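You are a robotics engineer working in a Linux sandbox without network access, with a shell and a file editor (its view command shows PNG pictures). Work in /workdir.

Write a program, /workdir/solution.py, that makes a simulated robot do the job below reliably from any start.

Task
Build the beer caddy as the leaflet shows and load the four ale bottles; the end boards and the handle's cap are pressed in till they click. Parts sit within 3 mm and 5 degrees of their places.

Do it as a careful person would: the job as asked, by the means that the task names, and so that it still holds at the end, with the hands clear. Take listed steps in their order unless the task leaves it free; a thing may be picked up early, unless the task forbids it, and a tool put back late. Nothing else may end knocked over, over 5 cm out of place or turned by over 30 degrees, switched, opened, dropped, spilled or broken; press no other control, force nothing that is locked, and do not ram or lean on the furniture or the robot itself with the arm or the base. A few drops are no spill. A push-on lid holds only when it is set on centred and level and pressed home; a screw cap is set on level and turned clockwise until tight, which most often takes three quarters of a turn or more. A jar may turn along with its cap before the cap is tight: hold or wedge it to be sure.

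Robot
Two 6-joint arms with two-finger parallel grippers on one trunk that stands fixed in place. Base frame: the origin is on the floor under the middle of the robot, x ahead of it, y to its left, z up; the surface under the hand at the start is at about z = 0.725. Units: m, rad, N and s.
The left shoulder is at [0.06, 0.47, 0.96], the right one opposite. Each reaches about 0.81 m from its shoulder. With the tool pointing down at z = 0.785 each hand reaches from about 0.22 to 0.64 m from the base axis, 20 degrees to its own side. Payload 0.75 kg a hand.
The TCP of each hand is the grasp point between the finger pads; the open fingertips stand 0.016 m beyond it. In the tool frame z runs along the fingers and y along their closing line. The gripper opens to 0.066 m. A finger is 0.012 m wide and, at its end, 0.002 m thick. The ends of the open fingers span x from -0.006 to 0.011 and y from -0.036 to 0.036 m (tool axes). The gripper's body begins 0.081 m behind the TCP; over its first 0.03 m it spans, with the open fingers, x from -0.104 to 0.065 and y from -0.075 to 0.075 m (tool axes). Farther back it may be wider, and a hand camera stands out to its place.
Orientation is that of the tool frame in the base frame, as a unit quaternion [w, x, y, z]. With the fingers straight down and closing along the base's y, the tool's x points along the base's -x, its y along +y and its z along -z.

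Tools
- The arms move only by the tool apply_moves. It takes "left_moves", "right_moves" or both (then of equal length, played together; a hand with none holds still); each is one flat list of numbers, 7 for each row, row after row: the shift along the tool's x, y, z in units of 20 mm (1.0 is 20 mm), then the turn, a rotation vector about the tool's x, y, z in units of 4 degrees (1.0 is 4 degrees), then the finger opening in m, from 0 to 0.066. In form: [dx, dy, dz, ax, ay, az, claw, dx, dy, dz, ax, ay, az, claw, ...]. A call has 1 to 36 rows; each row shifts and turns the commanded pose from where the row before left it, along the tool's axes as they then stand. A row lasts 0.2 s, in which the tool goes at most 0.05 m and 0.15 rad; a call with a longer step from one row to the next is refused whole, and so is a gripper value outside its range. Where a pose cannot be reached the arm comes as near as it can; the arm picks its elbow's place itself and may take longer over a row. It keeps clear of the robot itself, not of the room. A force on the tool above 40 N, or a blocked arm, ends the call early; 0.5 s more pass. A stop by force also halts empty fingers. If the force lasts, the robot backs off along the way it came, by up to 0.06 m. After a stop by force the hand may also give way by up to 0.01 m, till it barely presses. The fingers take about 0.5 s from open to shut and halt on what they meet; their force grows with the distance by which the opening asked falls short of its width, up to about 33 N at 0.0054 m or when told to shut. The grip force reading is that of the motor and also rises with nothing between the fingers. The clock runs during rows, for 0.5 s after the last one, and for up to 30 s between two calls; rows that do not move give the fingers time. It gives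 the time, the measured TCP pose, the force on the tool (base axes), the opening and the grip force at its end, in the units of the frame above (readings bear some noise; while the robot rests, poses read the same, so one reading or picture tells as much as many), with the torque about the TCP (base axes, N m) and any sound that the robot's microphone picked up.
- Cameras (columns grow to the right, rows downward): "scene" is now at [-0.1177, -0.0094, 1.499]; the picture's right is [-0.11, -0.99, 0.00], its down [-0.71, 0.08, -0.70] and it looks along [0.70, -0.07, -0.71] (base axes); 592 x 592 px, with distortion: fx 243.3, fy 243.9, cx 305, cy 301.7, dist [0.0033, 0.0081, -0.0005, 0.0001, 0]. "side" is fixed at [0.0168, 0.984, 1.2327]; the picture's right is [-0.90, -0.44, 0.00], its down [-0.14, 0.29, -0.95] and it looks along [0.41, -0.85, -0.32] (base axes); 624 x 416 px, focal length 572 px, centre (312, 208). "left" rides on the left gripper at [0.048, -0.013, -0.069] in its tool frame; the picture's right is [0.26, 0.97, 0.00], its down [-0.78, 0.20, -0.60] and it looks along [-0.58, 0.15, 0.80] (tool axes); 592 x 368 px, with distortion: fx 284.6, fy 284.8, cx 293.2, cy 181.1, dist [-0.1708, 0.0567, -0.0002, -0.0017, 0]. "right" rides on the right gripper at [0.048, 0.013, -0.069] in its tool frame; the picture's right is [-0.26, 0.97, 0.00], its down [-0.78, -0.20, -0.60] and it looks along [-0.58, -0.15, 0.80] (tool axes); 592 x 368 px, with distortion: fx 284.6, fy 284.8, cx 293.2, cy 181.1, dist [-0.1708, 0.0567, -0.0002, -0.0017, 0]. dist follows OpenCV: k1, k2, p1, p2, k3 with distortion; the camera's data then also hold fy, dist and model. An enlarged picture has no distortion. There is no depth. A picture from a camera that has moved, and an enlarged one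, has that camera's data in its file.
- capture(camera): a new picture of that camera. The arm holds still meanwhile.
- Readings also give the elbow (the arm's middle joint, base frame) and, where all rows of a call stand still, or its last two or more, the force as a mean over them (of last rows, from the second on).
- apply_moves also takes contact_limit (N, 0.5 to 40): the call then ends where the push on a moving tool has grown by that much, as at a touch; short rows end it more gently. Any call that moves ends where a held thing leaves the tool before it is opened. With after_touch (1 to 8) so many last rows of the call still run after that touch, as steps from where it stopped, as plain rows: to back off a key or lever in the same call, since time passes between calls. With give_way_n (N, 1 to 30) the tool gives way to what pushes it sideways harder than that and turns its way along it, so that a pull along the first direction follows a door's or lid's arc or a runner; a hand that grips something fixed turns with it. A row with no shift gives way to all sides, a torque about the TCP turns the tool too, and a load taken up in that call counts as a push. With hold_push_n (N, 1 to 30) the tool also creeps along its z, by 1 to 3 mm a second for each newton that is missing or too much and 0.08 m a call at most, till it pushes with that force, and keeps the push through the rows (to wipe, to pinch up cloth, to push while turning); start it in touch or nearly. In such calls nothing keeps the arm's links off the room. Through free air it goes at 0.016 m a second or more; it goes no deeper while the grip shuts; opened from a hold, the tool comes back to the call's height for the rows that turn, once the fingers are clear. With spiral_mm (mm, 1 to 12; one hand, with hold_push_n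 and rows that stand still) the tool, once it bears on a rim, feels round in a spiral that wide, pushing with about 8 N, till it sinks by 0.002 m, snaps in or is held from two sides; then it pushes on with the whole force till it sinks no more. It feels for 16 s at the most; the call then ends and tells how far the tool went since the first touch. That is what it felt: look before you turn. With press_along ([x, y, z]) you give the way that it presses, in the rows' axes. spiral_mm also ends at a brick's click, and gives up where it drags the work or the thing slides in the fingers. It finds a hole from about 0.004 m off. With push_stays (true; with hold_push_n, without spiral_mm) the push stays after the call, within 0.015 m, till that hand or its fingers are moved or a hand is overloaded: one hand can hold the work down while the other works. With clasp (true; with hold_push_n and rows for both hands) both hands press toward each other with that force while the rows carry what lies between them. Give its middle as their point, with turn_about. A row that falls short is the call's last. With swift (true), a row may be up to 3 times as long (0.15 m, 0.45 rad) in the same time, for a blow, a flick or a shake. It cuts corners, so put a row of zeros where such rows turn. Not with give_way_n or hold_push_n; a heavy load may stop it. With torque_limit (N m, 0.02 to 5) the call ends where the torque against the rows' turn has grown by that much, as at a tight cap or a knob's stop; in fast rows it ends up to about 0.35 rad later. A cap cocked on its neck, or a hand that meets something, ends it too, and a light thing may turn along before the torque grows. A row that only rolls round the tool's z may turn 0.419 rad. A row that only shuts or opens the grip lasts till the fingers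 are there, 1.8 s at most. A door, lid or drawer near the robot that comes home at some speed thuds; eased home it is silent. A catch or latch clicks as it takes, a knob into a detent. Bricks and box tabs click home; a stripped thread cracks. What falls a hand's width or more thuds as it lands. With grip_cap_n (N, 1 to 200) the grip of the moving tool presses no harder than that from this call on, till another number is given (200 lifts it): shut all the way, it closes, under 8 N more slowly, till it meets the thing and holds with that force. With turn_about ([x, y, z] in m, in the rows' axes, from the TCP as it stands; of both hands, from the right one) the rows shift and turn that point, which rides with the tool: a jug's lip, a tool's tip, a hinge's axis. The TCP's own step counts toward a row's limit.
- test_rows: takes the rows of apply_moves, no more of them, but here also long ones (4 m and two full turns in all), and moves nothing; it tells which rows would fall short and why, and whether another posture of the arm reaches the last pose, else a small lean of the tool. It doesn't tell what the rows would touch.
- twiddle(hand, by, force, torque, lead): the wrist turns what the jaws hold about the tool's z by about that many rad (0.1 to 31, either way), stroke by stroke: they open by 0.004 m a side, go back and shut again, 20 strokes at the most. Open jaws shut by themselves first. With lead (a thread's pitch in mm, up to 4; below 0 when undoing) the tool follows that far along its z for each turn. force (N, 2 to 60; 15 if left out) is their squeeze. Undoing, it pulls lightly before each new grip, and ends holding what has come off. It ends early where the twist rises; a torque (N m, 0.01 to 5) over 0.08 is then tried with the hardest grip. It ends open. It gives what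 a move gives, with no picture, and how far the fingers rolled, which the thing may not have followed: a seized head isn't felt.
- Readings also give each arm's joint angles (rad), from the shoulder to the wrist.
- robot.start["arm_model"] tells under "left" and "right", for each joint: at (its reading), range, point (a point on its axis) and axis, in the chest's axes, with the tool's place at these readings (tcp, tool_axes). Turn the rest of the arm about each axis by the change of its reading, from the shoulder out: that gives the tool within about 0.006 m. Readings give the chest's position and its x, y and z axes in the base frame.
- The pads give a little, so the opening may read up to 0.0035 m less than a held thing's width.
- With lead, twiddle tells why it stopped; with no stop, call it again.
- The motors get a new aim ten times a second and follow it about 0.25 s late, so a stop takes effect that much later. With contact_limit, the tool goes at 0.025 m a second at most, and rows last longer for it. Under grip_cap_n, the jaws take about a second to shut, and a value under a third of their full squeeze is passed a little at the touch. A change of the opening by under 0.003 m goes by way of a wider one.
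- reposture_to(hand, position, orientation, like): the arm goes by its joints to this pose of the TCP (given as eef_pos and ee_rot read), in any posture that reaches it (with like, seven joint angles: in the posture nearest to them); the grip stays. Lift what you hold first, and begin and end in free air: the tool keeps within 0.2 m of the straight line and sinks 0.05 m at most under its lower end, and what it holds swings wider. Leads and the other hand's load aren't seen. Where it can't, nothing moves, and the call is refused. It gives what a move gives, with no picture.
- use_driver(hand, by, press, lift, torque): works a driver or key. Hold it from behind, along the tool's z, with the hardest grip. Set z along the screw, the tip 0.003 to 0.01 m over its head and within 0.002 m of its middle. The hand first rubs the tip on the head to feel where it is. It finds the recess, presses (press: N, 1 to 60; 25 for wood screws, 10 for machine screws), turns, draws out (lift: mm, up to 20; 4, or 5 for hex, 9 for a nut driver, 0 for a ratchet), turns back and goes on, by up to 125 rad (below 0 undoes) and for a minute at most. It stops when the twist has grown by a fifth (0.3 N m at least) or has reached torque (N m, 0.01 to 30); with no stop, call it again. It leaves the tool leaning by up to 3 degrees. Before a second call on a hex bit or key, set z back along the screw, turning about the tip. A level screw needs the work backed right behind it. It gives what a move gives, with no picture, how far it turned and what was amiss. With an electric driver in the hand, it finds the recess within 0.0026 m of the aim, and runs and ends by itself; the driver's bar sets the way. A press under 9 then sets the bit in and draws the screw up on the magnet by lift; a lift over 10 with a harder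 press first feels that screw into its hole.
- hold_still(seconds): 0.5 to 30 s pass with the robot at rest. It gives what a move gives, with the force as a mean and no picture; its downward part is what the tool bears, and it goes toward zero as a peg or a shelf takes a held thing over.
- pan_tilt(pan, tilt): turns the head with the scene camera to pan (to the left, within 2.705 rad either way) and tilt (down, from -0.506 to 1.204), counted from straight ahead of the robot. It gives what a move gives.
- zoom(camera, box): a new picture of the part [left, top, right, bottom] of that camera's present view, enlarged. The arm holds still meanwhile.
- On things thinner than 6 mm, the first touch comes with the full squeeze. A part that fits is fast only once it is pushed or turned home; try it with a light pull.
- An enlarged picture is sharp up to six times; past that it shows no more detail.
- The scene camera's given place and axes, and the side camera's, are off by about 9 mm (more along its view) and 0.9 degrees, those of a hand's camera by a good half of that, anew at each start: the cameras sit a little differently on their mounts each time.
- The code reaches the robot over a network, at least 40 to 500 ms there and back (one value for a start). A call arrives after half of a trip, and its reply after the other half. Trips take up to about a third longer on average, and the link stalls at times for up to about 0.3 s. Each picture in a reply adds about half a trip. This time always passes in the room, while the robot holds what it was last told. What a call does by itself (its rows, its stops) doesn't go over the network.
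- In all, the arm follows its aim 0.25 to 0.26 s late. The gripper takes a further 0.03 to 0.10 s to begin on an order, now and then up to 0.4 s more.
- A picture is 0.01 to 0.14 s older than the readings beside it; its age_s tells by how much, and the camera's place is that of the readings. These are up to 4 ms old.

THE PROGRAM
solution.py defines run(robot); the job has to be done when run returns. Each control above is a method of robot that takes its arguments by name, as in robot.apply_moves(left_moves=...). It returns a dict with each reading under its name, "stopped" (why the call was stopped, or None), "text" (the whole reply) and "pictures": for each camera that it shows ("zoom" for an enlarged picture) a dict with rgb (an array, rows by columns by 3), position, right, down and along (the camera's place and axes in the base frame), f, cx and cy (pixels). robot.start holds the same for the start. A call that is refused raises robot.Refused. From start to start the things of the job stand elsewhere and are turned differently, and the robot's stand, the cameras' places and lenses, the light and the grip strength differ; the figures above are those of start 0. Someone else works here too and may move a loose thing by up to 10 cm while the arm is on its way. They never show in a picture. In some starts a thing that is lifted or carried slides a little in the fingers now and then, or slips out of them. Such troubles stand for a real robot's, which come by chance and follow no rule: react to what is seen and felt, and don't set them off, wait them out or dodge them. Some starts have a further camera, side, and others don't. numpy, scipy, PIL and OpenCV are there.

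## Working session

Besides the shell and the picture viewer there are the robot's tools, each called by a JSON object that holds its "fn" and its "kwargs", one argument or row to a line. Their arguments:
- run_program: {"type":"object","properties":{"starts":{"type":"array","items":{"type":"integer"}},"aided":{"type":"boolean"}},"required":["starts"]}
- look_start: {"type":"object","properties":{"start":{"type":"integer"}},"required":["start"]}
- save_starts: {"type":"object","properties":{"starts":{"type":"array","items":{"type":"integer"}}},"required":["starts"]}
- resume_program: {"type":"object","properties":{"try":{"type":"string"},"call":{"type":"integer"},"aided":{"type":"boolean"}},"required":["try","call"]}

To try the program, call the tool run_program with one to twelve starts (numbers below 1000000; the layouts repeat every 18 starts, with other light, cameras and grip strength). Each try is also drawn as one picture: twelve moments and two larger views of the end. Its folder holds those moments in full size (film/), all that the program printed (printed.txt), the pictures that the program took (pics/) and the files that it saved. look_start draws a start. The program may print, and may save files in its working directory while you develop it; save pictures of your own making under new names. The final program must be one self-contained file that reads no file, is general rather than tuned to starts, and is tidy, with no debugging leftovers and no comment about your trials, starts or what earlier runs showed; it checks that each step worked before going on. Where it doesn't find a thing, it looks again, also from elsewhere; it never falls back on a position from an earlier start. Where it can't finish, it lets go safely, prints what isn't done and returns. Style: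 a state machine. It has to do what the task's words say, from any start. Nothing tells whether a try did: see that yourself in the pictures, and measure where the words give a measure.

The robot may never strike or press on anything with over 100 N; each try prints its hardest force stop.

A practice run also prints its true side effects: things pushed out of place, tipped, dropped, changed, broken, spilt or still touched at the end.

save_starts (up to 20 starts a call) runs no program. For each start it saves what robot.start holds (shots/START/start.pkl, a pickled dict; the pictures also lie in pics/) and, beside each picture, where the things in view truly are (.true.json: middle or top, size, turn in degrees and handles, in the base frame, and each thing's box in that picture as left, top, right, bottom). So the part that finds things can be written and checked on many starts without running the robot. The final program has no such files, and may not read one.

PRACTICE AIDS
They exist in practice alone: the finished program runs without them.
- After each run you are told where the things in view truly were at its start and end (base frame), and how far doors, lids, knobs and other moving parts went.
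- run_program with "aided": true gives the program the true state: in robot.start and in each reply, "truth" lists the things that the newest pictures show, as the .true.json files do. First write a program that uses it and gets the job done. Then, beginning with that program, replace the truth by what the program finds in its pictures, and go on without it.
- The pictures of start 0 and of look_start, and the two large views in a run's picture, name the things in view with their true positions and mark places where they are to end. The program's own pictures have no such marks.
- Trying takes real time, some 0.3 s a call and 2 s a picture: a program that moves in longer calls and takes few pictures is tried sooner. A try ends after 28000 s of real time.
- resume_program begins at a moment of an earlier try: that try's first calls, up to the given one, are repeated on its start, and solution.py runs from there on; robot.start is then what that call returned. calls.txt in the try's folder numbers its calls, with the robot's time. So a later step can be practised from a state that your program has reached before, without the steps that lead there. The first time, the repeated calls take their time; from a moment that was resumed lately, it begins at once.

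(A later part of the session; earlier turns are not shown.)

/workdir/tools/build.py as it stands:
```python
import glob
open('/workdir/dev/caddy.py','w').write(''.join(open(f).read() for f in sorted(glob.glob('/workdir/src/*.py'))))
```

```bash
cd /workdir; cat src/f_arm.py; cat src/g_scene.py
```

```text
# ---------------------------------------------------------------- the arms

class Setback(Exception):
    """A step did not work."""


class DeadEnd(Setback):
    """There is no room for a step."""


class Obstacles:
    """Hulls and balls that an arm has to keep clear of."""

    def __init__(self, hulls, balls=()):
        self.hulls = [np.float32(hull) for hull in hulls]
        self.planes = np.vstack(self.hulls)
        self.starts = np.cumsum([0] + [len(hull) for hull in hulls[:-1]])
        self.balls = np.reshape(balls, (-1, 4))

    def gaps(self, balls):
        """The free space round each ball, up to 5 cm."""
        centres, radii = np.float32(balls[..., :3].reshape(-1, 3)), balls[..., 3].ravel()
        gaps = radii + 0.05
        low, high = centres.min(0), centres.max(0)
        nearest = np.minimum(self.planes[:, :3] * low, self.planes[:, :3] * high).sum(1) + self.planes[:, 3]
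        for hull, least in zip(self.hulls, np.maximum.reduceat(nearest, self.starts)):
            if least < 0.09:
                gaps = np.minimum(gaps, (hull[:, :3] @ centres.T + hull[:, 3:]).max(0))
        near = self.balls[((self.balls[:, :3] > low - 0.13) & (self.balls[:, :3] < high + 0.13)).all(1)]
        if len(near):
            gaps = np.minimum(gaps, (cdist(centres, near[:, :3]) - near[:, 3]).min(1))
        return (gaps - radii).reshape(balls.shape[:-1])


class Route:
    """A free way between two postures: random trees grow from both till they meet.

    The way may be as tight as its ends are, and has to widen from there by flare. A heavy load is kept level.
    """

    def __init__(self, arm, ends, obstacles, hand, load, flare=0.12):
        self.arm, self.ends, self.obstacles, self.hand, self.flare = arm, np.array(ends), obstacles, hand, flare
        self.weight, self.random = WEIGHTS[load.name] if load else 0, arm.scene.belief.random
        self.level = self.weight > 1
        self.anchors = arm.balls(self.ends, hand)
        self.tight = np.minimum(obstacles.gaps(self.anchors) - 3 * MM, 6 * MM)
        self.least_slack, self.margin = min(arm.linkage.slack(self.ends, self.weight).min() - 0.01, 0), 0

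    def advance(self, a, b):
        """The free postures at the start of the leg from a to b, and whether that is all of it."""
        fine = self.arm.leg(a, b, 0.018, self.level)
        sound = ((self.arm.linkage.slack(fine, self.weight) > self.least_slack)
                 & (np.abs(np.diff([a, *fine], axis=0)).max(1) < 0.25))
        for first in range(0, len(fine), 12):
            balls = self.arm.balls(fine[first:first + 12], self.hand)
            away = np.linalg.norm(balls[:, None] - self.anchors, axis=3)
            needed = np.minimum((self.tight + self.flare * away).min(1), self.margin)
            free = sound[first:first + 12] & (self.obstacles.gaps(balls) >= needed).all(1)
            if not free.all():
                return fine[:first + free.argmin()], False
        return fine, True

    def sample(self, tree, scatter):
        """A posture near the tree or near the straight way."""
        random = self.random
        for _ in range(30):
            a, b = self.arm.pose_at(np.array([tree[random.integers(len(tree))][-1], self.ends[random.integers(2)]]))
            T = blend(a, b, random.uniform() ** 2) @ shift(-random.uniform(0, 0.08) * Z * (random.uniform() < 0.3))
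            T[:3, :3] = rot(random.normal(0, 4 * scatter * random.uniform(), 3) * (Z if self.level else 1)) @ T[:3, :3]
            T[:3, 3] += scatter * (random.normal(size=3) * random.uniform() + random.uniform(0, 2) * Z)
            q = self.arm.posture(T)
            if self.arm.linkage.slack(q, self.weight) > 0.03:
                break
        return q

    def extend(self, tree, goal):
        """Grows the tree, a list of ways from its root, toward a posture; tells whether it got there."""
        way = tree[np.argmin(np.square(np.array([way[-1] for way in tree]) - goal) @ [4, 4, 2, 1, 1, 0.5])]
        free, arrived = self.advance(way[-1], goal)
        if arrived or len(free) > 3:
            tree.append(way + [goal if arrived else free[-2]])
        return arrived

    def shortened(self, way):
        corners = [way.pop(0)]
        while way:
            farthest = next((k for k in range(len(way) - 1, 0, -1) if self.advance(corners[-1], way[k])[1]), 0)
            corners.append(way[farthest])
            way = way[farthest + 1:]
        return corners

    def find(self):
        trees = [[self.ends[0]]], [[self.ends[1]]]
        for count in range(1000):
            self.margin = np.interp(count, (60, 300), (0.022, 0.009))
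            tree, other = trees[::(-1) ** count]
            size = len(tree)
            if count == 300:
                for corner in self.arm.last_way:
                    self.extend(tree, corner)
            elif count:
                self.extend(tree, self.sample(tree, np.interp(count, (0, 150), (0.04, 0.14))))
            if (not count or len(tree) > size) and self.extend(other, tree[-1][-1]):
                corners = self.arm.last_way = self.shortened(trees[0][-1] + trees[1][-1][-2::-1])
                pace = np.interp(self.weight, (0, 2, 5), (0.03, 0.02, 0.012))
                legs = [self.arm.leg(a, b, pace, self.level) for a, b in zip(corners, corners[1:])]
                return [*np.vstack(legs), self.ends[1], self.ends[1]]
        return None


class Arm:
    """One arm with its camera. Postures are joint readings; poses are true ones, as believed.

    The joints are soft, so every command leads the wanted posture by what weight, friction and
    the wanted push take away from it.
    """

    PLAY = spread_of(0.6, 0.08)
    STIFFNESS = np.array([50, 260, 240, 60, 95, 25])
    FRICTION = np.array([3.5, 10, 5.5, 3, 3, 5]) * 1e-3
    SHIVER = np.outer([*np.linspace(3.6, 1, 12) * (-1) ** np.arange(12), 0, 0], [3, 13, -10, 4, 5, 6]) * 1e-3

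    def __init__(self, scene, side):
        start, belief = scene.robot.start, scene.belief
        self.scene, self.side, self.held, self.claw = scene, side, None, OPEN
        self.grips, self.slop, self.bound_for, self.last_way, self.stopped_in = None, 0.02, [], [], []
        self.linkage = Linkage(start["arm_model"][side])
        self.root = shift(self.linkage.shoulder + start["chest position"])
        outward = np.sign(self.root[1, 3])
        self.home = pose(rot(-0.4 * outward * Z) @ rot(2.9 * Y), (0.35, 0.39 * outward, 1.06))
        self.shoulder = Frame(belief, None, self.root, spread_of((6, 4, 2), 0.3))
        self.joints = Joints(belief, self.shoulder, self.linkage, np.array([0.7, 0.7, 0.7, 2.5, 3, 5]) * DEG)
        self.tool = Frame(belief, self.joints, np.eye(4), self.PLAY)
        self.fingers = Part(belief, "fingers", None, self.tool, spread=spread_of(0.5, 0.5))
        self.note(start)
        self.restart(self.root @ self.linkage.tool(self.q + self.droop(self.q)))
        picture = start["pictures"][side]
        self.mount = inv(self.reading) @ lens_pose(picture)
        self.camera = Camera(belief, side, picture, self.tool, self.mount, spread_of(4, 0.4))

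    def restart(self, command):
        self.command, self.aim, self.settled = command, self.q, 0
        self.thrust = self.lag = np.zeros(6)

    def note(self, reply):
        w, *axis = reply[self.side + "_ee_rot"]
        self.read(pose(rot(unit(axis) * 2 * np.arctan2(norm(axis), w)), reply[self.side + "_eef_pos"]))
        self.width = reply[self.side + "_gripper_width"]
        self.fingers.shape = finger_shape(round(self.width, 3))

    def read(self, reading):
        self.reading, self.q = reading, self.linkage.solve(inv(self.root) @ reading)
        kept = np.exp(-norm(self.q - self.joints.read))
        self.tool.fade(kept, self.PLAY)
        self.tool.T = blend(np.eye(4), self.tool.T, kept)
        self.joints.read = self.q
        self.joints.correct(0)

    def posture(self, T):
        return self.linkage.solve(inv(self.shoulder.T) @ T @ inv(self.tool.T)) - self.joints.offsets

    def pose_at(self, q):
        return self.shoulder.T @ self.linkage.tool(q + self.joints.offsets) @ self.tool.T

    def bringing(self, T):
        """The tool's pose that brings the held part to T."""
        return T @ inv(self.held.T)

    def hand(self):
        if self.held:
            return np.vstack([hand_balls(self.width), moved(self.held.shape.balls, self.held.T)])
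        return hand_balls(self.claw)

    def balls(self, postures, hand):
        """Balls round the forearm and the hand, for each posture."""
        _, _, elbow, wrist, _, _, tool = self.linkage.links(postures + self.joints.offsets)
        along = np.linspace(0, 1, 9)[:, None]
        forearm = elbow[:, None, :3, 3] * (1 - along) + wrist[:, None, :3, 3] * along
        centres = np.concatenate([forearm, apply_each(tool, hand[:, :3])], 1)
        radii = np.broadcast_to(np.r_[np.full(9, 0.042), hand[:, 3] + self.slop], centres.shape[:2])
        return np.dstack([apply(self.shoulder.T, centres), radii])

    def hulls(self):
        """What the arm hides from a camera."""
        links = self.linkage.links(self.q + self.joints.offsets)
        return (placed(GRIPPER.hulls + self.fingers.shape.hulls, self.shoulder.T @ links[6])
                + placed(FOREARM.hulls, self.shoulder.T @ links[4]))

    def clearance(self, postures, obstacles, hand):
        """The least free space in each posture; negative where the arm can't take it."""
        gaps = np.full(len(postures), -1.0)
        within = np.flatnonzero(self.linkage.slack(postures) > 0)
        for first in range(0, len(within), 60):
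            some = within[first:first + 60]
            gaps[some] = obstacles.gaps(self.balls(postures[some], hand)).min(1)
        return gaps

    def give(self, q, *loads):
        """How far the joints yield to loads, each a link, a point on it and the force that it exerts."""
        frames = np.array(self.linkage.links(q))
        axes, torques = frames[np.arange(6), :3, Linkage.AXES], np.zeros(6)
        for link, point, force in loads:
            levers = apply(frames[link], point) - frames[:link, :3, 3]
            torques[:link] += (axes[:link] * (levers @ skew(force))).sum(1)
        return torques * self.linkage.signs / self.STIFFNESS

    def droop(self, q):
        loads = [(link, ZERO, weight * Z) for link, weight in Linkage.WEIGHTS.items()]
        if self.held:
            loads.append((6, apply(self.held.T, self.held.shape.middle()), WEIGHTS[self.held.name] * Z))
        return self.give(q, *loads)

    def rows(self, postures):
        """The commands, each a pose and an opening, that take the arm through these postures."""
        leading = np.array([q + self.droop(q) + self.lag for q in postures])
        return [(T, self.claw) for T in self.root @ self.linkage.tool(leading)]

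    def moves(self, rows):
        """The rows as steps from the last command, in the form that the robot takes."""
        moves = []
        for T, claw in rows:
            step = twist_of(inv(self.command) @ T)
            step /= max(1, norm(step[:3]) / 0.049, norm(step[3:]) / 0.148)
            moves += np.r_[step[:3] / 0.02, step[3:] / (4 * DEG), claw].tolist()
            self.command = self.command @ nudge(step)
        return moves

    def follow(self, postures):
        self.aim = postures[-1]
        self.thrust = self.lag = np.zeros(6)
        self.scene.play({self: self.rows(postures)})

    def leg(self, a, b, pace, straight):
        """Postures from a to b that start and end gently; pace is the tool's way in a row."""
        A, *_, B = stages = self.linkage.tool(np.linspace(a, b, 2 if straight else 6))
        way = sum(max(norm((T - S)[:3, 3]), 0.36 * angle_between(S, T)) for S, T in zip(stages, stages[1:]))
        shares = ramp(max(way / pace, np.abs(a - b).max() / 0.11))
        if not straight:
            return a + np.outer(shares, b - a)
        return self.linkage.solve(np.array([blend(A, B, share) for share in shares]))

    def nearby(self, T):
        """The posture for a pose that is to be reached in a straight line, where only the fingers may touch."""
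        q = self.posture(T)
        obstacles = self.scene.obstacles(ignore=[self.held, *self.scene.lost])
        now, then = obstacles.gaps(self.balls(np.array([self.aim, q]), GRIPPER.balls)).min(1)
        slack = self.linkage.slack(self.leg(self.aim, q, 0.01, True)).min()
        if slack < -0.095 or np.abs(q - self.aim).max() > 3 or then < min(now, 0) - 6 * MM:
            self.restart(self.command)
            raise Setback(f"the {self.side} arm can't get there")
        return q

    def stroke(self, T, *pushes, pace=0.005, dwell=2):
        """Rows for a slow straight move to T that builds up pushes, each a point of the tool and a force."""
        q = self.nearby(T)
        thrust = self.give(q, *[(6, point, force) for point, force in pushes])
        path = self.leg(self.aim + self.thrust, q + thrust, pace, True)
        path += self.FRICTION * np.tanh((q + thrust - self.q) / 0.004)
        self.aim, self.thrust = q, thrust
        return self.rows([*path] + [path[-1]] * dwell + [q + thrust] * bool(dwell))

    def glide(self, T, *pushes, pace=0.005):
        self.scene.play({self: self.stroke(T, *pushes, pace=pace)})

    def allow_for_lag(self):
        """Makes further strokes lead by most of what the last one, in free air, fell short."""
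        self.lag = np.clip(self.lag + 0.7 * (self.aim - self.q), -0.015, 0.015)

    def settle(self, T):
        """Brings the tool to rest at T in free air; a dying shiver frees the joints from their friction."""
        for _ in range(3):
            q = self.nearby(T)
            self.follow([*self.leg(self.aim, q, 0.012, True), *(q + self.SHIVER)])
            self.settled += 1
            shown = self.root @ self.linkage.tool(self.q + self.droop(self.q))
            self.command = blend(self.command, shown, max(1 / self.settled, 0.4))
            if self.miss(T) < 2 * MM:
                break

    def miss(self, T):
        return norm(twist_of(inv(T) @ self.tool.world()) * [1, 1, 1, 0.1, 0.1, 0.1])

    def grip(self, opening):
        self.claw = opening
        self.scene.play({self: self.rows([self.aim + self.thrust] * 5)})

    def headroom(self):
        """How far the held part can sink before it leaves the fingers."""
        return self.held.corners()[:, 2].max() - self.tool.world()[2, 3] + 0.01

    def has_hold(self):
        return abs(self.width - self.grips.width) < 6 * MM

    def let_go(self):
        self.held, self.thrust = None, np.zeros(6)
        self.grip(self.grips.opening)

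    def travel(self, T):
        ends, obstacles = np.array([self.aim, self.posture(T)]), self.scene.obstacles(self)
        if obstacles.gaps(self.balls(ends, self.hand())).min() < 0:
            obstacles = self.scene.obstacles(self, ignore=self.scene.lost)
        for flare in (0.12, 0.02):
            route = Route(self, ends, obstacles, self.hand(), self.held, flare)
            postures = route.tight[1].min() > -0.015 and route.find()
            if postures:
                return self.follow(postures)
        raise Setback(f"the {self.side} arm has no free way")

    def back_off(self, by):
        """Draws the hand back along its fingers by so much, or as far as the joints allow."""
        ends = np.array([self.pose_at(self.aim) @ shift(-share * by * Z) for share in (1, 0.75, 0.5, 0.25)])
        self.glide(ends[np.argmax(self.linkage.slack(self.posture(ends)) > -0.095)], pace=0.008)

    def retire(self):
        if not self.held and self.miss(self.home) > 0.05:
            self.travel(self.home)


# ---------------------------------------------------------------- the scene

class Scene:
    """The arms, the parts and the room, and the calls to the robot that keep them up to date.

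    Hulls are a little larger than the things; squeeze is how much of that a plan may use up.
    """

    def __init__(self, robot):
        self.robot, self.belief = robot, Belief()
        self.left, self.right = self.arms = Arm(self, "left"), Arm(self, "right")
        self.fixed = [Camera(self.belief, name, picture, None, lens_pose(picture), spread_of((7, 7, 12), 0.8))
                      for name, picture in robot.start["pictures"].items() if name in ("scene", "side")]
        self.parts, self.lost, self.room = [], [], shift((0.185, 0.2, BENCH_Z))
        self.clicks = self.pops = self.squeeze = 0

    def other(self, arm):
        return self.right if arm is self.left else self.left

    def free_arm(self, point):
        """The arm on the point's side, unless it holds something."""
        arm = self.left if point[1] > 0 else self.right
        return self.other(arm) if arm.held else arm

    def holder(self, part):
        return next((arm for arm in self.arms if arm.held is part), None)

    def add(self, name, parent=None, T=np.eye(4), spread=spread_of(1.2, 0.7)):
        self.parts.append(Part(self.belief, name, SHAPES[name], parent, T, spread))
        return self.parts[-1]

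    def named(self, name):
        return [part for part in self.parts if part.name == name]

    def family(self, part):
        """The part with all that is mounted on it."""
        return [part] + [member for child in self.parts if child.parent is part for member in self.family(child)]

    def known(self):
        return [part for part in self.parts if not any(part in self.family(lost) for lost in self.lost)]

    def play(self, rows, **options):
        """Plays each arm's rows together."""
        count = max(map(len, rows.values()))
        rows = {arm: own + own[-1:] * (count - len(own)) for arm, own in rows.items()}
        for first in range(0, count, 36):
            reply = self.robot.apply_moves(
                **{arm.side + "_moves": arm.moves(own[first:first + 36]) for arm, own in rows.items()}, **options)
            self.clicks += str(reply.get("heard")).count("snap")
            self.pops += str(reply.get("heard")).count("pop")
            for arm in self.arms:
                arm.note(reply)
            shortfalls = np.array(re.findall(r"short by ([\d.]+) m and ([\d.]+) rad", reply["text"]) + [(0, 0)], float)
            if reply["stopped"] or (shortfalls > (0.008, 0.05)).any():
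                for arm in rows:
                    arm.restart(arm.reading)
                    if "left the tool" not in str(reply["stopped"]):
                        arm.stopped_in.append(arm.q)
                raise Setback(reply["stopped"] or "out of reach")

    def obstacles(self, arm=None, ignore=(), leeway=0):
        """The room and the parts, with leeway round loose bottles; for one arm, the other one too.

        What is lost may stand anywhere.
        """
        hulls = placed(room_shape(3 * self.squeeze / MM).hulls, self.room) + TRUNK.hulls
        for part in self.known():
            if part not in ignore and not (arm and arm.held is part):
                margin = leeway if part.name == "bottle" and part.parent is None else 0
                hulls += [hull - (0, 0, 0, margin) for hull in part.hulls()]
        if any(part not in ignore for part in self.lost):
            hulls += placed(ANYWHERE.hulls, self.room)
        if arm is None:
            return Obstacles(hulls)
        other = self.other(arm)
        return Obstacles(hulls, other.balls(np.array([other.q, *other.bound_for]), hand_balls(other.width)))

    def screens(self, camera):
        """All that may hide something from the camera, apart from the hand that bears it."""
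        things = self.known() + [arm for arm in self.arms if arm.camera is not camera]
        return placed(SHELF.hulls, self.room) + TRUNK.hulls + [hull for thing in things for hull in thing.hulls()]

    def snap(self, camera, points, border):
        """A picture from the camera, enlarged to these points."""
        data = self.robot.zoom(camera=camera.name, box=camera.box(points, border))["pictures"]["zoom"]
        for arm in self.arms:
            if arm.camera is camera:
                arm.read(lens_pose(data) @ inv(arm.mount))
        return Picture(data, camera)

    def blinds(self, camera):
        """The hulls that hide things from the camera, in its frame."""
        fingers = [hull for arm in self.arms if arm.camera is camera for hull in arm.fingers.hulls()]
        return placed(self.screens(camera) + fingers, inv(camera.world()))

    def fit(self, picture, parts, least):
        return self.belief.fit(picture, parts, lambda: self.blinds(picture.camera), least)

    def unsettle(self, part, mm, degrees):
        """Allows for a part's having moved: in the fingers, or on what it stands on."""
        if self.holder(part):
            rocking = min(degrees / 2, 3.5)
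            part.loosen(spread_of((mm, min(mm / 3, 2), mm), (rocking, degrees, rocking)), inv(part.T))
            if part.name == "bottle":
                part.pin_upright(2 * DEG, shift(inv(part.T)[2, 3] * Z))
        elif part.parent is None and part.name in RESTS:
            part.loosen(spread_of((mm, mm, 0), (0, 0, degrees)), inv(part.world()) @ shift(part.middle()))
        else:
            part.loosen(spread_of(mm, degrees), shift(part.shape.middle()))

    def motions(self, camera, part):
        """How far a part may have moved, in mm and degrees, and sunk in the fingers; the likeliest first."""
        holder, motions = self.holder(part), [(0.15, 0.1, 0), (2, 2, 0), (6, 7, 0)]
        if holder and camera is not holder.camera and holder.headroom() > 0.025:
            motions.append((2, 3, holder.headroom()))
        if holder and camera is self.other(holder).camera:
            motions.append((6, 20, holder.headroom()))
        return motions[:2] if part.parent in self.named("rack") or part.name == "brink" else motions

    def track(self, picture, part, members, steady):
        """Fits a part with its members, allowing for more and more motion; tells whether that worked."""
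        good, start, best, state = GOOD_FIT[part.name], self.belief.save(), 0, None
        for mm, degrees, sink in ((0.15, 0.1, 0), (1, 1, 0)) if steady else self.motions(picture.camera, part):
            if best < good + (0.19 if degrees < 10 else 0.07):
                self.unsettle(part, mm, degrees)
                if sink:
                    part.let_sink(sink)
                share = (self.fit(picture, members, 0) or 0) - min(0.015 * mm + 0.04 * bool(sink), 0.11)
                if share > best:
                    best, state = share, self.belief.save()
                self.belief.restore(start)
        self.belief.restore(state if best >= good else start)
        return best >= good

    def look(self, camera, *parts, steady=()):
        """Takes a picture of the parts and tells for each whether it was there; steady ones have just been seen."""
        families = [[part] + [member for member in self.family(part) if member not in parts] for part in parts]
        points = np.vstack([member.corners() for members in families for member in members])
        doubt = max(norm(part.doubt(camera)[:3]) for part in parts)
        picture = self.snap(camera, points, 0.008 + 2 * doubt)
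        return np.array([self.track(picture, members[0], members, members[0] in steady) for members in families])

    def view(self, arm, *parts, **wishes):
        """Takes the arm's camera to where it sees the parts well and looks at them."""
        arm.travel(self.vantage(arm, parts, **wishes))
        return self.look(arm.camera, *parts)

    def confirm(self, part):
        """Tells whether a free hand's camera, from a new place, sees the part about where it is thought to be."""
        arm = self.free_arm(part.middle())
        self.other(arm).retire()
        self.unsettle(part, 1, 0.5)
        return any(self.view(arm, part, unlike=[arm.q]).all() for _ in range(2))

    def outlooks(self, arm, focus, distances, heights, unlike):
        """Some free postures, unlike certain others, in which the arm's camera looks at focus."""
        random = self.belief.random
        bearing, roll = random.uniform(-np.pi, np.pi, (2, 4000))
        height = random.uniform(*heights, 4000) * DEG
        axes = Rotation.from_euler("ZYZ", np.c_[bearing, np.pi / 2 + height, roll]).as_matrix()
        poses = poses_of(axes, focus - random.uniform(*distances, (4000, 1)) * axes[:, :, 2])
        postures = arm.posture(poses @ turn(-0.2 * X) @ inv(arm.camera.T))
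        postures = postures[(arm.linkage.slack(postures) > 0.12) & (np.abs(postures[:, 3]) < 2)]
        for q in unlike:
            apart = np.linalg.norm((arm.pose_at(postures) - arm.pose_at(q)) @ arm.camera.T[:, 3], axis=1)
            postures = postures[(np.abs(postures - q).max(1) > 0.7) & (apart > 0.09)]
        postures = postures[np.argsort(np.abs(postures - arm.q).max(1) + random.uniform(0, 2, len(postures)))][:400]
        return postures[arm.clearance(postures, self.obstacles(arm), arm.hand()) > 0.035][:30]

    def vantage(self, arm, parts, focus=None, distances=(0.17, 0.36), heights=(20, 75), unlike=()):
        """The tool pose from which a part, or one against another, is measured best."""
        focus = parts[-1].middle() if focus is None else focus
        postures = self.outlooks(arm, focus, distances, heights, unlike)
        if len(postures) < 4:
            postures = np.vstack([postures, self.outlooks(arm, focus, (distances[0], 0.55), (heights[0], 88), unlike)])
        if not len(postures):
            raise DeadEnd(f"the {arm.side} arm has no place to look from")
        screens, fingers = self.screens(arm.camera), placed(arm.fingers.shape.hulls, inv(arm.camera.T))
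        costs = []
        for q in postures:
            back = inv(arm.pose_at(q) @ arm.camera.T)
            error = expected_error(arm.camera, back, parts, focus, placed(screens, back) + fingers)
            costs.append(np.log(error) + 0.15 * np.abs(q - arm.q).max())
        return arm.pose_at(postures[np.argmin(costs)])

    def witnesses(self, parts, focus):
        """The better one of the fixed cameras, if it can measure one part against another."""
        errors = [expected_error(camera, inv(camera.world()), parts, focus, self.blinds(camera))
                  for camera in self.fixed]
        return [self.fixed[np.argmin(errors)]] if min(errors) < 10 * MM else []


def expected_error(camera, back, parts, focus, blinds):
    """How well a picture would tell where a part is at focus, or one against another."""
    wanted = np.hstack([sign * adjoint(shift(-focus) @ part.world()) * part.measurable
                        for sign, part in zip((1, -1), parts)])
    wanted[3:] *= 0.08
    outline = Outline(camera.lens, [part.shape for part in parts], [back @ part.world() for part in parts], blinds)
    normal = np.diag(np.tile(spread_of(5, 2), len(parts)) ** -2)
    if len(outline):
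        normal += outline.information(outline.apart, outline.apart)[0]
    return np.sqrt(np.trace(wanted @ np.linalg.solve(normal, wanted.T)))


GOOD_FIT = dict(brink=0.6, base=0.65, board=0.65, slat=0.62, rack=0.6, handle=0.6, cap=0.55, bottle=0.5)
```

```bash
cd /workdir; ls; ls -d */054* 2>/dev/null | head -20; d=$(ls -d */054_start161); ls $d; cat $d/printed.txt
```

```text
dev
pics
runs
shots
solution.py
src
start0
tools
runs/054_start160
runs/054_start161
runs/054_start162
runs/054_start163
runs/054_start164
runs/054_start165
runs/054_start166
runs/054_start167
runs/054_start168
runs/054_start169
runs/054_start170
runs/054_start171
calls.txt
film
film.png
pics
printed.txt
solution.py
GRASP: the fingers slid along the bottle
The caddy is built and loaded.
```

```bash
cd /workdir; cat src/b_shapes.py | sed -n 90,306p; cat src/i_plan.py | sed -n 1,110p
```

```text
        z, r, out, up, feature = self.limbs[::stride].T
        cosine = (out * r - up * (eye[2] - z)) / (out * np.hypot(eye[0], eye[1]) + 1e-12)
        for side in (0, 1):
            a = np.arctan2(eye[1], eye[0]) + (2 * side - 1) * np.arccos(np.clip(cosine, -1, 1))
            radial = np.c_[np.cos(a), np.sin(a)]
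            parts.append((np.c_[r[:, None] * radial, z], np.c_[-up[:, None] * radial, out],
                          feature + side, np.abs(cosine) < 0.95))
        return [np.concatenate(column) for column in zip(*parts)]


def mirrored(half):
    return half + [(-a, b) for a, b in reversed(half)]


def base_shape():
    shape = Shape()
    shape.outline(mirrored([(95.1, -100.2), (95.1, 100.2)]), X, Y, 10.7, 11.3 * Z)
    for side in (1, -1):
        slot = [(a, 82 * side + b, 22) for a, b in mirrored([(40.3, -6.3), (40.3, 6.3)])]
        for i in range(4):
            shape.line(slot[i - 1], slot[i], Z)
        for row in (41, -41):
            shape.ring((row, 35 * side, 22), 31, Z)
        shape.beads((-86, 91 * side, 11), (86, 91 * side, 11), 11)
        shape.beads((86 * side, -91, 11), (86 * side, 91, 11), 11)
    shape.box((-95, 95), (-100, 100), (0, 22))
    return shape


def board_shape():
    shape = Shape()
    crown = [(28.8, 170.4)] + [(23.3 * np.cos(a), 185.5 + 23.3 * np.sin(a)) for a in np.arange(15, 90, 10) * DEG]
    flank = [(39.6, 0), (39.6, 13.7), (94.4, 13.7), (94.4, 92.7)]
    notch = [(83.9, 92.7), (83.9, 72.3), (73.4, 72.3), (73.4, 92.7)]
    shape.outline(mirrored(flank + notch + crown), X, Z, 6)
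    for side in (1, -1):
        shape.ring((0, 6 * side, 186), 8.65, side * Y)
        shape.box((83.4 * side, 95 * side), (-6, 6), (60, 92))
        shape.beads((0, 0, 6), (36 * side, 0, 6), 6)
        shape.beads((45 * side, 0, 19), (91 * side, 0, 19), 6)
        shape.beads((90 * side, 0, 28), (90 * side, 0, 88), 6)
        shape.beads((70 * side, 0, 90), (7 * side, 0, 202), 6)
    shape.beads((0, 0, 20), (0, 0, 190), 6)
    shape.box((-40, 40), (-6, 6), (0, 20))
    shape.box((-95, 95), (-6, 6), (13.5, 72))
    shape.slab(mirrored([(74.2, 60), (74.2, 92), (29, 170)]), X, Z, 6)
    shape.slab(mirrored([(29, 160)] + crown[::2]), X, Z, 6)
    return shape


def slat_shape():
    shape = Shape(bevel=1.3)
    shape.outline(mirrored([(75.4, 0), (75.4, 20), (88.6, 20), (88.6, 0), (99.7, 0), (99.7, 40)]), Y, Z, 4.1)
    shape.box((-4, 4), (-100, 100), (20, 40))
    for ys in ((-100, -88.6), (-75.4, 75.4), (88.6, 100)):
        shape.box((-4, 4), ys, (0, 30))
    for z in (4, 36):
        shape.beads((0, -97, z), (0, 97, z), 4)
    return shape


def rack_shape():
    shape = Shape()
    shape.outline(mirrored([(125.1, -98.5), (125.1, 98.5)]), X, Y, 3.05, 3.75 * Z)
    shape.box((-125, 125), (-100, 100), (0, 8))
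    for x, half, top in ((-40, 11, 23), (5, 11, 23), (52, 13, 40), (102, 13, 40)):
        shape.box((x - half, x + half), (-36, 36), (0, top))
    for y in (-50, 50):
        shape.box((-110, -80), (y - 6, y + 6), (0, 27))
    return shape


def handle_shape():
    shape = Shape(pitch=2.0)
    shape.limb(1, 8, 177, 8)
    shape.limb(182, 5.1, 190, 5.1)
    shape.limb(-9, 14.85, -1, 14.85)
    shape.ring(ZERO, 14.85, Z, True)
    shape.ring(-9.9 * Z, 14.85, -Z, True)
    shape.ring(-12.95 * Z, 11.9, -Z, True)
    shape.ring(193.8 * Z, 5.1, Z, True, 2)
    shape.drum((-13, 12), (-10, 15), (0, 15))
    shape.drum((-5, 8), (178, 8))
    shape.drum((170, 5), (192, 5))
    shape.beads(-7 * Z, -7 * Z, 16)
    shape.beads(5 * Z, 186 * Z, 8)
    return shape


def cap_shape():
    shape = Shape(pitch=1.5)
    shape.limb(1, 14.8, 13, 14.8)
    shape.ring(1 * Z, 14.8, -Z, True, 0.5)
    shape.ring(20 * Z, 14.8, Z, True, 7)
    shape.drum((0, 14.7), (13, 14.7), (17.5, 10))
    for side in (1, -1):
        shape.beads((-5, 5 * side, 9), (5, 5 * side, 9), 9)
    return shape


def bottle_shape():
    shape = Shape(pitch=2.5)
    shape.limb(22, 30.2, 108, 30.2)
    shape.limb(122, 27.9, 148, 16.7)
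    shape.limb(160, 13.7, 190, 12)
    shape.ring(206.7 * Z, 13.4, Z, True, 1.0)
    shape.ring(100.8 * Z, 30.2, ZERO, True)
    shape.drum((0, 30), (114, 30), (153, 14))
    shape.drum((150, 13), (198, 11.5))
    shape.drum((198, 14.5), (205.5, 12.5))
    shape.beads(30 * Z, 110 * Z, 30)
    shape.beads(130 * Z, 155 * Z, 22, 14)
    shape.beads(170 * Z, 196 * Z, 14)
    for side in (1, -1):
        shape.beads((-20, 10 * side, 8), (20, 10 * side, 8), 8)
        shape.beads((-9, 21 * side, 8), (9, 21 * side, 8), 8)
    return shape


@functools.lru_cache(None)
def finger_shape(opening):
    """Both fingers, in the tool's frame."""
    shape = Shape(pitch=1.0)
    for side in (1, -1):
        def at(x, y, z):
            return np.array([x + 2.7, side * (opening / 2 / MM + y), z])
        shape.line(at(5, 2.8, 16.5), at(11.4, 10.5, -8.5), X)
        shape.line(at(-5, 0.4, 16.5), at(-11.4, 2, -8.5), X)
        shape.line(at(-5, 0.4, 16.5), at(5, 0.4, 16.5), X)
        shape.solid([at(x * s, y, z) for s in (1, -1) for x, y, z in (
            (6.5, -1.2, 18), (6.5, 4, 18), (19, 19, -20), (28, 3, -42), (28, 27, -42),
            (22, 5, -70), (22, 28, -70))])
        for s in (1, -1):
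            shape.beads(at(4 * s, 2, 13), at(8 * s, 6, -8), 3.5, 6)
            shape.beads(at(10 * s, 9, -17), at(16 * s, 15, -42), 8, 12)
        shape.beads(at(-10, 16, -60), at(10, 16, -60), 13)
    return shape


def gripper_shape():
    shape = Shape()
    shape.box((-22, 22), (-78, 78), (-98, -69))
    shape.box((-118, -30), (-23, 23), (-135, -93))
    shape.box((-38, 34), (-34, 34), (-230, -88))
    for side in (1, -1):
        shape.beads((9 * side, -66, -83), (9 * side, 66, -83), 15)
        shape.beads((24 * side, -20, -90), (24 * side, 20, -90), 14)
        shape.beads((-102, 9 * side, -110), (-60, 9 * side, -124), 19)
        shape.beads((53, 13 * side, -78), (53, 13 * side, -78), 14)
    shape.beads((-10, 0, -118), (-5, 0, -130), 34, 38)
    shape.beads((0, 0, -145), (0, 0, -195), 43)
    return shape


def hand_balls(opening):
    return np.vstack([GRIPPER.balls, finger_shape(round(opening, 3)).balls])


def block_shape(xs, ys, zs):
    shape = Shape()
    shape.box(xs, ys, zs)
    return shape


@functools.lru_cache(None)
def room_shape(leeway):
    """The bench and, leeway farther off, what may stand round the kit; from the front edge before the rack."""
    shape = Shape()
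    shape.solid(BENCH.corners / MM)
    shape.slab([(322, 0), (700, 0), (700, 215), (490, 215), (322, 8)], X, Z, 1200)
    shape.solid(SHELF.corners / MM)
    shape.box((350, 700), (-1200, 800), (330, 460))
    shape.box((45, 330), (130 + leeway, 800), (0, 47))
    shape.box((0, 330), (-1200, -580 - leeway), (0, 60))
    shape.box((215, 330), (-1200, -595 - leeway), (0, 132))
    return shape


def brink_shape():
    """A stretch of the bench's front edge; its balls fill the air before it, where nothing can stand."""
    shape = block_shape((0, 20), (-200, 200), (-20, 0))
    shape.line((0, -200, 0), (0, 200, 0), Z)
    for x in (-30, -150):
        shape.beads((x, -700, 10), (x, 700, 10), 20)
    return shape


SHAPES = dict(brink=brink_shape(), base=base_shape(), board=board_shape(), slat=slat_shape(), rack=rack_shape(),
              handle=handle_shape(), cap=cap_shape(), bottle=bottle_shape())
WEIGHTS = dict(base=4.5, board=1.8, slat=0.4, handle=0.4, cap=0.1, bottle=5.0)
SYMMETRIES = dict(brink=turns(1), base=turns(2), board=turns(2), slat=turns(2), rack=turns(1),
                  handle=turns(24), cap=turns(24), bottle=turns(24))
GRIPPER = gripper_shape()
BENCH = block_shape((0, 700), (-1200, 800), (-100, 0))
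SHELF = block_shape((338, 700), (-1200, 800), (280, 330))
ANYWHERE = block_shape((0, 700), (-1200, 800), (0, 220))
TRUNK = block_shape((-300, 175), (-700, 700), (0, 835))
FOREARM = block_shape((-32, 32), (-36, 36), (-330, 20))


def hidden(hulls, eye, points):
    """Which points lie behind one of the hulls, as seen from eye."""
    planes = np.vstack(hulls)
    starts = np.cumsum([0] + [len(hull) for hull in hulls[:-1]])
    slope = planes[:, :3] @ (points - eye).T
    slope[np.abs(slope) < 1e-12] = 1e-12
    cut = -(planes[:, :3] @ eye + planes[:, 3] + 0.6 * MM)[:, None] / slope
    enter = np.maximum.reduceat(np.where(slope < 0, cut, 0), starts)
    leave = np.minimum.reduceat(np.where(slope > 0, cut, 1), starts)
    return ((enter < leave) & (enter < 1) & (leave > 0)).any(0)


def placed(hulls, T):
    back = inv(T)
    return [hull @ back for hull in hulls]


# ---------------------------------------------------------------- grips and plans

LIFTS = dict(base=0.028, board=0.06, slat=0.045, handle=0.04, cap=0.03, bottle=0.03)


def for_at_most(seconds, items):
    """The items, for as long as the time to think about them lasts."""
    deadline = time.process_time() + seconds
    return itertools.takewhile(lambda _: time.process_time() < deadline, items)


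@dataclasses.dataclass
class Grips:
    """Tool poses on a part, what each costs, the part's width there, and how far to open and stand back."""
    poses: np.ndarray
    costs: np.ndarray
    width: float
    opening: float
    back: float
    makeshift: bool = False

    def only(self, chosen):
        return dataclasses.replace(self, poses=self.poses[chosen], costs=self.costs[chosen])

    def spun(self, spins):
        poses = (spins[:, None] @ self.poses).reshape(-1, 4, 4)
        return dataclasses.replace(self, poses=poses, costs=np.tile(self.costs, len(spins)))

    def swept(self, grip):
        """Balls round the open hand on its way to a grip."""
        hand = hand_balls(self.opening)
        return np.vstack([moved(hand, grip @ shift(-back * Z)) for back in (0, self.back / 2, self.back)])


def pinches(name, width, opening, closings, down, spots, tilts, cost, reach=0, back=40, makeshift=False):
    """Grips at each spot, with the tool tilted about the closing line, either way round."""
    poses, costs = [], []
    for closing, spot, tilt, flip in itertools.product(closings, spots, tilts, (1, -1)):
        along = rot(tilt * DEG * closing) @ down
        axes = np.array([np.cross(flip * closing, along), flip * closing, along])
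        poses.append(pose(axes.T, np.array(spot) * MM) @ shift((-2.7 * MM, 0, -reach * MM)))
        costs.append(cost(*spot, abs(tilt)))
    grips = Grips(np.array(poses), np.array(costs), width * MM, opening * MM, back * MM, makeshift)
    if name is None:
        return grips
    return grips.only(Obstacles(SHAPES[name].hulls).gaps(np.array([*map(grips.swept, poses)])).min(1) > 1.5 * MM)


GRIPS = dict(
    base=pinches(None, 46, 62, unit([(41, 35, 0), (-41, 35, 0)]), -Z, [(0, 0, 14)], range(-30, 31, 10),
                 lambda x, y, z, tilt: tilt / 60, reach=16),
    board=pinches("board", 12, 28, [Y], -Z,
                  [(0, 0, 160), (0, 0, 135), (0, 0, 118), (15, 0, 120), (-15, 0, 120), (35, 0, 115), (-35, 0, 115)],
                  range(-90, 91, 15), lambda x, y, z, tilt: (x / 18) ** 2 + tilt / 300, back=80),
    slat=pinches("slat", 8, 26, [X], -Z, [(0, y, 31) for y in range(-60, 61, 15)], range(-70, 71, 10),
                 lambda x, y, z, tilt: abs(y) / 60 + tilt / 300, reach=3),
    handle=pinches("handle", 30, 48, [X], Z, [(0, 0, -6)], range(20, 101, 10),
                   lambda x, y, z, tilt: abs(tilt - 60) / 200, reach=4),
    cap=pinches("cap", 30, 48, [X], -Z, [(0, 0, 11)], range(0, 71, 10),
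                lambda x, y, z, tilt: tilt / 200 + max(tilt - 50, 0) / 4, reach=9),
    bottle=pinches("bottle", 26, 46, [X], -Z, [(0, 0, z) for z in (163, 184, 192, 199)], range(20, 81, 10),
                   lambda x, y, z, tilt: abs(tilt - 55) / 100 + ((z - 184) / 14) ** 2, reach=5, back=50))
GRIPS_WHEN_FLAT = dict(
    board=pinches("board", 46.6, 60, [X], Y, [(0, 0, 186)], range(-30, 31, 15),
                  lambda x, y, z, tilt: tilt / 30, reach=11, makeshift=True),
    slat=pinches("slat", 40, 49, [Z], X, [(0, y, 20) for y in range(-60, 61, 15)], range(-45, 46, 15),
                 lambda x, y, z, tilt: abs(y) / 60 + tilt / 100, reach=13, makeshift=True),
    bottle=pinches("bottle", 28, 48, [X], -Z, [(0, 0, 199)], range(45, 136, 15),
                   lambda x, y, z, tilt: abs(tilt - 90) / 100, reach=3))
POKES = pinches(None, 0, 5, [X], Z, [(0, 0, -13.2)], range(0, 41, 10), lambda x, y, z, tilt: tilt / 40, reach=16.5)


@dataclasses.dataclass
class Berth:
    """Where a part is to go or lies: equally good poses on a host, and the hand's way in, as shifts from them."""
    host: Part
    seats: np.ndarray
    entry: list

    def axes(self):
        return self.host.world() if self.host else np.eye(4)

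    def world(self, seat, offset=ZERO):
        return self.axes() @ shift(offset) @ seat

    def gate(self, seat):
        return self.world(seat, self.entry[0])


@dataclasses.dataclass
class Hold:
    """An arm's grip on a part that stands at a pose."""
    arm: Arm
    kind: Grips
    grip: np.ndarray
    at: np.ndarray

    def posture(self, offset=ZERO):
        return self.arm.posture(shift(offset) @ self.at @ self.grip)


@dataclasses.dataclass
class Plan:
    """One hold, or two with a handover between them, and the seat that the last one gets to."""
    cost: float
    holds: list
    seat: np.ndarray


class Planner:
```

```bash
cd /workdir; cmp solution.py /tmp/sol_A.py && echo same; cat dev/live.py; ls runs | tail -45; cat tools/ed.py
```

```text
same
"""runs the job with logging, saving of states, and optional truth"""
from off import *
import glob
def log_methods():
    def wrap(cls,name,after):
        f=getattr(cls,name)
        def g(self,*a,**k):
            r=f(self,*a,**k); after(self,*a); return r
        setattr(cls,name,g)
    def w(T,*a):
        e=rotvec((T.part.seen_from(T.host)@inv(T.seat))[:3,:3])/DEG
        print('  watch',Rec.cur.n,'off',*(T.offsets()*1e3).round(1),'rot',e.round(1),'doubt',(T.part.doubt(T.host,shift(T.lead))*1e3).round(1)[:3],'caddy',(T.host.T[:2,3]*1e3).round(1),(rotvec(T.host.T[:3,:3])[2]/DEG).round(1))
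    wrap(Transfer,'watch',w)
    wrap(Arm,'grip',lambda a,o:print('  grip',a.side,Rec.cur.n,o,'->',round(a.width*1e3,1)))
    wrap(Transfer,'hook',lambda T,*a:print('  hook',Rec.cur.n,a[2]*1e3,a[3]*1e3))
    wrap(Transfer,'wiggle',lambda T,*a:print('  wiggle',a[0]*1e3//.1/10,a[1],a[3]*1e3))
    def seated(T):
        m=shift(T.part.shape.middle()); print('  seated?',(twist_of(inv(T.seat@m)@T.part.seen_from(T.host)@m)/[MM,MM,MM,DEG,DEG,DEG]).round(1))
    wrap(Transfer,'is_seated',seated)
    _t=Scene.track
    def track(S,pic,part,members,st):
        b=part.seen_from(pic.camera)@shift(part.shape.middle()); SH.clear(); r=_t(S,pic,part,members,st)
        d=twist_of(inv(b)@part.seen_from(pic.camera)@shift(part.shape.middle()))
        print('      see',Rec.cur.n,pic.camera.name,part.name,'ok' if r else 'NO',' '.join(SH),'moved %.1f mm %.1f deg'%(norm(d[:3])*1e3,norm(d[3:])/DEG)); return r
    Scene.track=track; _r=Fit.run
    def run(F):
        s=_r(F); SH.append('%.2f/%d/z%.0f'%(s or 0,len(F.outline),norm(F.moved))); return s
    Fit.run=run
SH=[]; VERBOSE[0]=False; log_methods()
def near_truth(J,part):
    c=[T for k,T in truth_objs(list(J.scene.robot.truth)+[dict(name='parts rack',centre=[9,9,9],yaw=0)]) if k==part.name]
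    return c and min(c,key=lambda T:norm(T[:3,3]-part.world()[:3,3]))
_g=Search.guesses
def _guesses(Q,c,m):
    for T,s in _g(Q,c,m): Q.G.append((T[:2,3]*1e3).round().astype(int).tolist()+[int(s*100)]); yield T,s
_s=Search.spot
def _spot(Q,p):
    c=Q.views[-1]; Q.G=[]; SH.clear(); shs=[]; _l=Scene.look
    def look(*a): shs.extend(SH); return _l(*a)
    Scene.look=look; r=_s(Q,p); Scene.look=_l
    print('   spot',Rec.cur.n,c.picture.camera.name,p.name,r and (p.T[:2,3]*1e3).round(),*[str(g).replace(' ','')+s[:4] for g,s in zip(Q.G[:3],shs or SH)]); return r
Search.guesses=_guesses; Search.spot=_spot
def go(robot,cls=Job,resume=None,stop=None,prep=None,limit=3300,most=5):
    t0=time.time()
    if resume:
        Rec(robot,resume[1]); J=pickle.load(open(glob.glob('/workdir/runs/%s*/state_%d.pkl'%resume)[0],'rb'))
        for p in J.scene.parts: p.shape=SHAPES[p.name]
        for a in J.scene.arms: a.grips=getattr(a,'grips',None) or J.transfer and GRIPS[J.transfer.part.name]
    else: J=cls(Rec(robot))
    if prep: prep(J)
    R=Rec.cur; out=R.out
    try:
        while J.state is not State.DONE:
            T=J.transfer; extra=''
            if J.state in (State.GRASP,State.HAND_OVER): extra=' > '.join('%s%s z%s'%(h.arm.side[0],(h.grip[:3,3]*1e3).round().astype(int),(h.at@h.grip)[:3,2].round(1))+str(h.posture().round(1)) for h in T.holds)
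            print(J.state.name,'call',R.n,'t',round(R.t),'cpu',round(time.process_time()),T and (T.title or 'aside '+T.part.name),extra)
            pickle.dump(J,open('state_%d.pkl'%R.n,'wb'))
            if stop and stop(J) or os.path.exists('/workdir/STOP') or time.process_time()>500 or time.time()-t0>limit or J.setbacks>=most: break
            J.step()
    except Exception:
        import traceback; traceback.print_exc(file=sys.stdout); traceback.print_exc(limit=-1,file=out)
    print('END',J.state.name,'call',R.n,'t',round(R.t),'cpu',round(time.process_time()),'finished',len(J.finished)); print(J.state.name,len(J.finished),file=out)
045_start99
046_start106
046_start107
046_start108
046_start119
047_start111
047_start113
047_start122
047_start124
048_start126
048_start127
048_start128
048_start130
048_start132
048_start133
048_start135
048_start136
049_start137
049_start138
049_start139
049_start141
049_start142
049_start143
049_start147
049_start148
049_start149
049_start151
049_start152
049_start158
050_start143
051_start143
052_start143
053_start143
054_start160
054_start161
054_start162
054_start163
054_start164
054_start165
054_start166
054_start167
054_start168
054_start169
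054_start170
054_start171
def sub(name,a,b,n=1):
    import glob; path=name if '/' in name else glob.glob('/workdir/src/%s*'%name)[0]
    s=open(path).read(); assert a in s,(path,a); open(path,'w').write(s.replace(a,b,n))
def between(name,a,b,new):
    """replace from a up to (not including) b"""
    import glob; path=name if '/' in name else glob.glob('/workdir/src/%s*'%name)[0]
    s=open(path).read(); i=s.index(a); j=s.index(b,i+1) if b else len(s); open(path,'w').write(s[:i]+new+s[j:])
import atexit,os; atexit.register(lambda:os.system('python3 /workdir/tools/build.py'))
```

```bash
cd /workdir; for d in runs/049_start* runs/048_start*; do f=$(ls $d/*.txt | grep -v calls | xargs grep -l "CHECK call" 2>/dev/null | head -1); [ -n "$f" ] && echo "== $f" && grep -A8 "^CHECK.*handle's cap" $f | grep -E "CHECK|seated|see" | cut -c1-150 | head -4; done; cat runs/049_start137/solution.py
```

```text
== runs/049_start137/log.txt
CHECK call 442 t 933 cpu 50 the handle's cap 
      see 444 right base ok 0.92/970/z3 moved 1.7 mm 0.1 deg
      see 444 right cap ok 0.66/107/z1 0.60/107/z2 0.60/107/z1 moved 1.1 mm 0.1 deg
  seated? [-0.7 -0.4  0.4  0.2 -0.   0. ]
== runs/049_start138/log.txt
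CHECK call 479 t 1141 cpu 51 the handle's cap 
      see 481 right base ok 0.88/1106/z4 moved 2.2 mm 0.2 deg
      see 481 right cap ok 0.71/107/z1 0.66/107/z1 0.69/107/z1 moved 1.1 mm 0.1 deg
  seated? [-1.   0.8 -0.7 -0.   0.1  0. ]
== runs/049_start139/log.txt
CHECK call 421 t 910 cpu 47 the handle's cap 
      see 423 right base ok 0.93/1033/z3 moved 2.2 mm 0.0 deg
      see 423 right cap ok 0.65/107/z2 0.78/107/z2 moved 4.4 mm 0.2 deg
  seated? [ 4.2  0.5 -2.2  0.1 -0.1  0. ]
== runs/049_start141/log.txt
CHECK call 453 t 1047 cpu 54 the handle's cap 
      see 455 right base ok 0.92/1164/z4 moved 2.6 mm 0.3 deg
      see 455 right cap ok 0.81/107/z4 moved 4.4 mm 0.6 deg
  seated? [-0.8  3.9 -1.8 -0.5  0.   0. ]
== runs/049_start142/log.txt
CHECK call 478 t 1083 cpu 59 the handle's cap 
      see 480 right base ok 0.82/1016/z6 0.92/1025/z2 moved 3.1 mm 0.3 deg
      see 480 right cap ok 0.77/107/z1 moved 0.7 mm 0.1 deg
  seated? [ 0.7  0.3 -1.9 -0.1 -0.1  0. ]
== runs/049_start143/log.txt
== runs/049_start147/log.txt
== runs/049_start148/log.txt
CHECK call 520 t 1224 cpu 68 the handle's cap 
      see 522 right base ok 0.85/1302/z4 moved 2.3 mm 0.3 deg
      see 522 right cap ok 0.69/107/z3 0.76/107/z2 0.81/107/z1 moved 5.3 mm 0.4 deg
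  seated? [-0.6  4.8 -1.9 -0.2 -0.1 -0. ]
== runs/049_start149/log.txt
CHECK call 434 t 969 cpu 49 the handle's cap 
      see 436 right base ok 0.89/1097/z4 moved 2.3 mm 0.2 deg
      see 436 right cap ok 0.55/107/z1 0.55/107/z0 0.74/107/z1 moved 6.3 mm 0.6 deg
  seated? [-1.3  5.9 -1.7 -0.1 -0.6  0. ]
== runs/049_start151/log.txt
CHECK call 426 t 1058 cpu 55 the handle's cap 
      see 428 right base ok 0.91/1138/z3 moved 1.4 mm 0.1 deg
      see 428 right cap ok 0.76/107/z1 moved 1.3 mm 0.1 deg
  seated? [-0.1  1.2 -0.9  0.1 -0.1 -0. ]
== runs/049_start152/log.txt
CHECK call 468 t 1121 cpu 56 the handle's cap 
      see 470 right base ok 0.85/939/z3 moved 1.6 mm 0.3 deg
      see 470 right cap ok 0.63/107/z1 0.68/107/z1 0.61/107/z2 moved 1.9 mm 0.1 deg
  seated? [-0.2  1.9 -1.2  0.1 -0.1  0. ]
== runs/049_start158/log.txt
CHECK call 441 t 1039 cpu 56 the handle's cap 
      see 443 right base ok 0.93/908/z2 moved 0.3 mm 0.2 deg
      see 443 right cap ok 0.75/107/z2 moved 2.7 mm 0.3 deg
  seated? [ 0.4  2.9 -1.3 -0.2  0.   0. ]
== runs/048_start126/log.txt
CHECK call 406 t 940 cpu 48 the handle's cap 
      see 409 right base ok 0.90/1257/z2 moved 1.0 mm 0.1 deg
      see 409 right cap ok 0.66/107/z1 0.71/107/z2 0.76/107/z2 moved 3.5 mm 0.1 deg
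  seated? [ 3.   2.  -1.5  0.1 -0.   0. ]
== runs/048_start127/log.txt
CHECK call 516 t 1309 cpu 62 the handle's cap 
      see 518 right base ok 0.85/1023/z3 moved 2.1 mm 0.1 deg
      see 518 right cap ok 0.74/107/z1 0.72/107/z1 0.85/107/z2 moved 5.4 mm 1.1 deg
  seated? [ 5.   1.1 -3.3 -0.8 -0.7  0. ]
== runs/048_start128/log.txt
CHECK call 380 t 864 cpu 44 the handle's cap 
      see 382 right base ok 0.91/949/z4 moved 1.8 mm 0.2 deg
      see 382 right cap ok 0.71/107/z1 0.76/107/z1 0.77/107/z1 moved 2.7 mm 0.1 deg
  seated? [ 2.4  0.2 -1.5 -0.2 -0.1 -0. ]
== runs/048_start130/log.txt
== runs/048_start132/log.txt
CHECK call 396 t 863 cpu 42 the handle's cap 
      see 398 right base ok 0.91/1052/z4 moved 2.1 mm 0.2 deg
      see 398 right cap ok 0.75/107/z2 moved 1.8 mm 0.2 deg
  seated? [ 0.7 -1.  -0.7 -0.1  0.2  0. ]
== runs/048_start133/log.txt
== runs/048_start135/log.txt
CHECK call 366 t 737 cpu 41 the handle's cap 
      see 368 right base ok 0.90/1176/z6 moved 3.7 mm 0.3 deg
      see 368 right cap ok 0.66/107/z1 0.71/107/z1 0.79/107/z2 moved 9.5 mm 0.3 deg
  seated? [ 2.2  7.5 -5.7 -0.  -0.3  0. ]
== runs/048_start136/log.txt
CHECK call 434 t 910 cpu 49 the handle's cap 
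      see 436 right base ok 0.87/1090/z5 moved 3.1 mm 0.1 deg
      see 436 right cap ok 0.64/107/z2 0.67/107/z1 0.71/107/z1 moved 2.3 mm 0.0 deg
  seated? [ 0.8  2.  -2.1 -0.   0.4 -0. ]
import sys; sys.path.insert(0,'/workdir/dev')
from live import *
def run(robot): go(robot)
```

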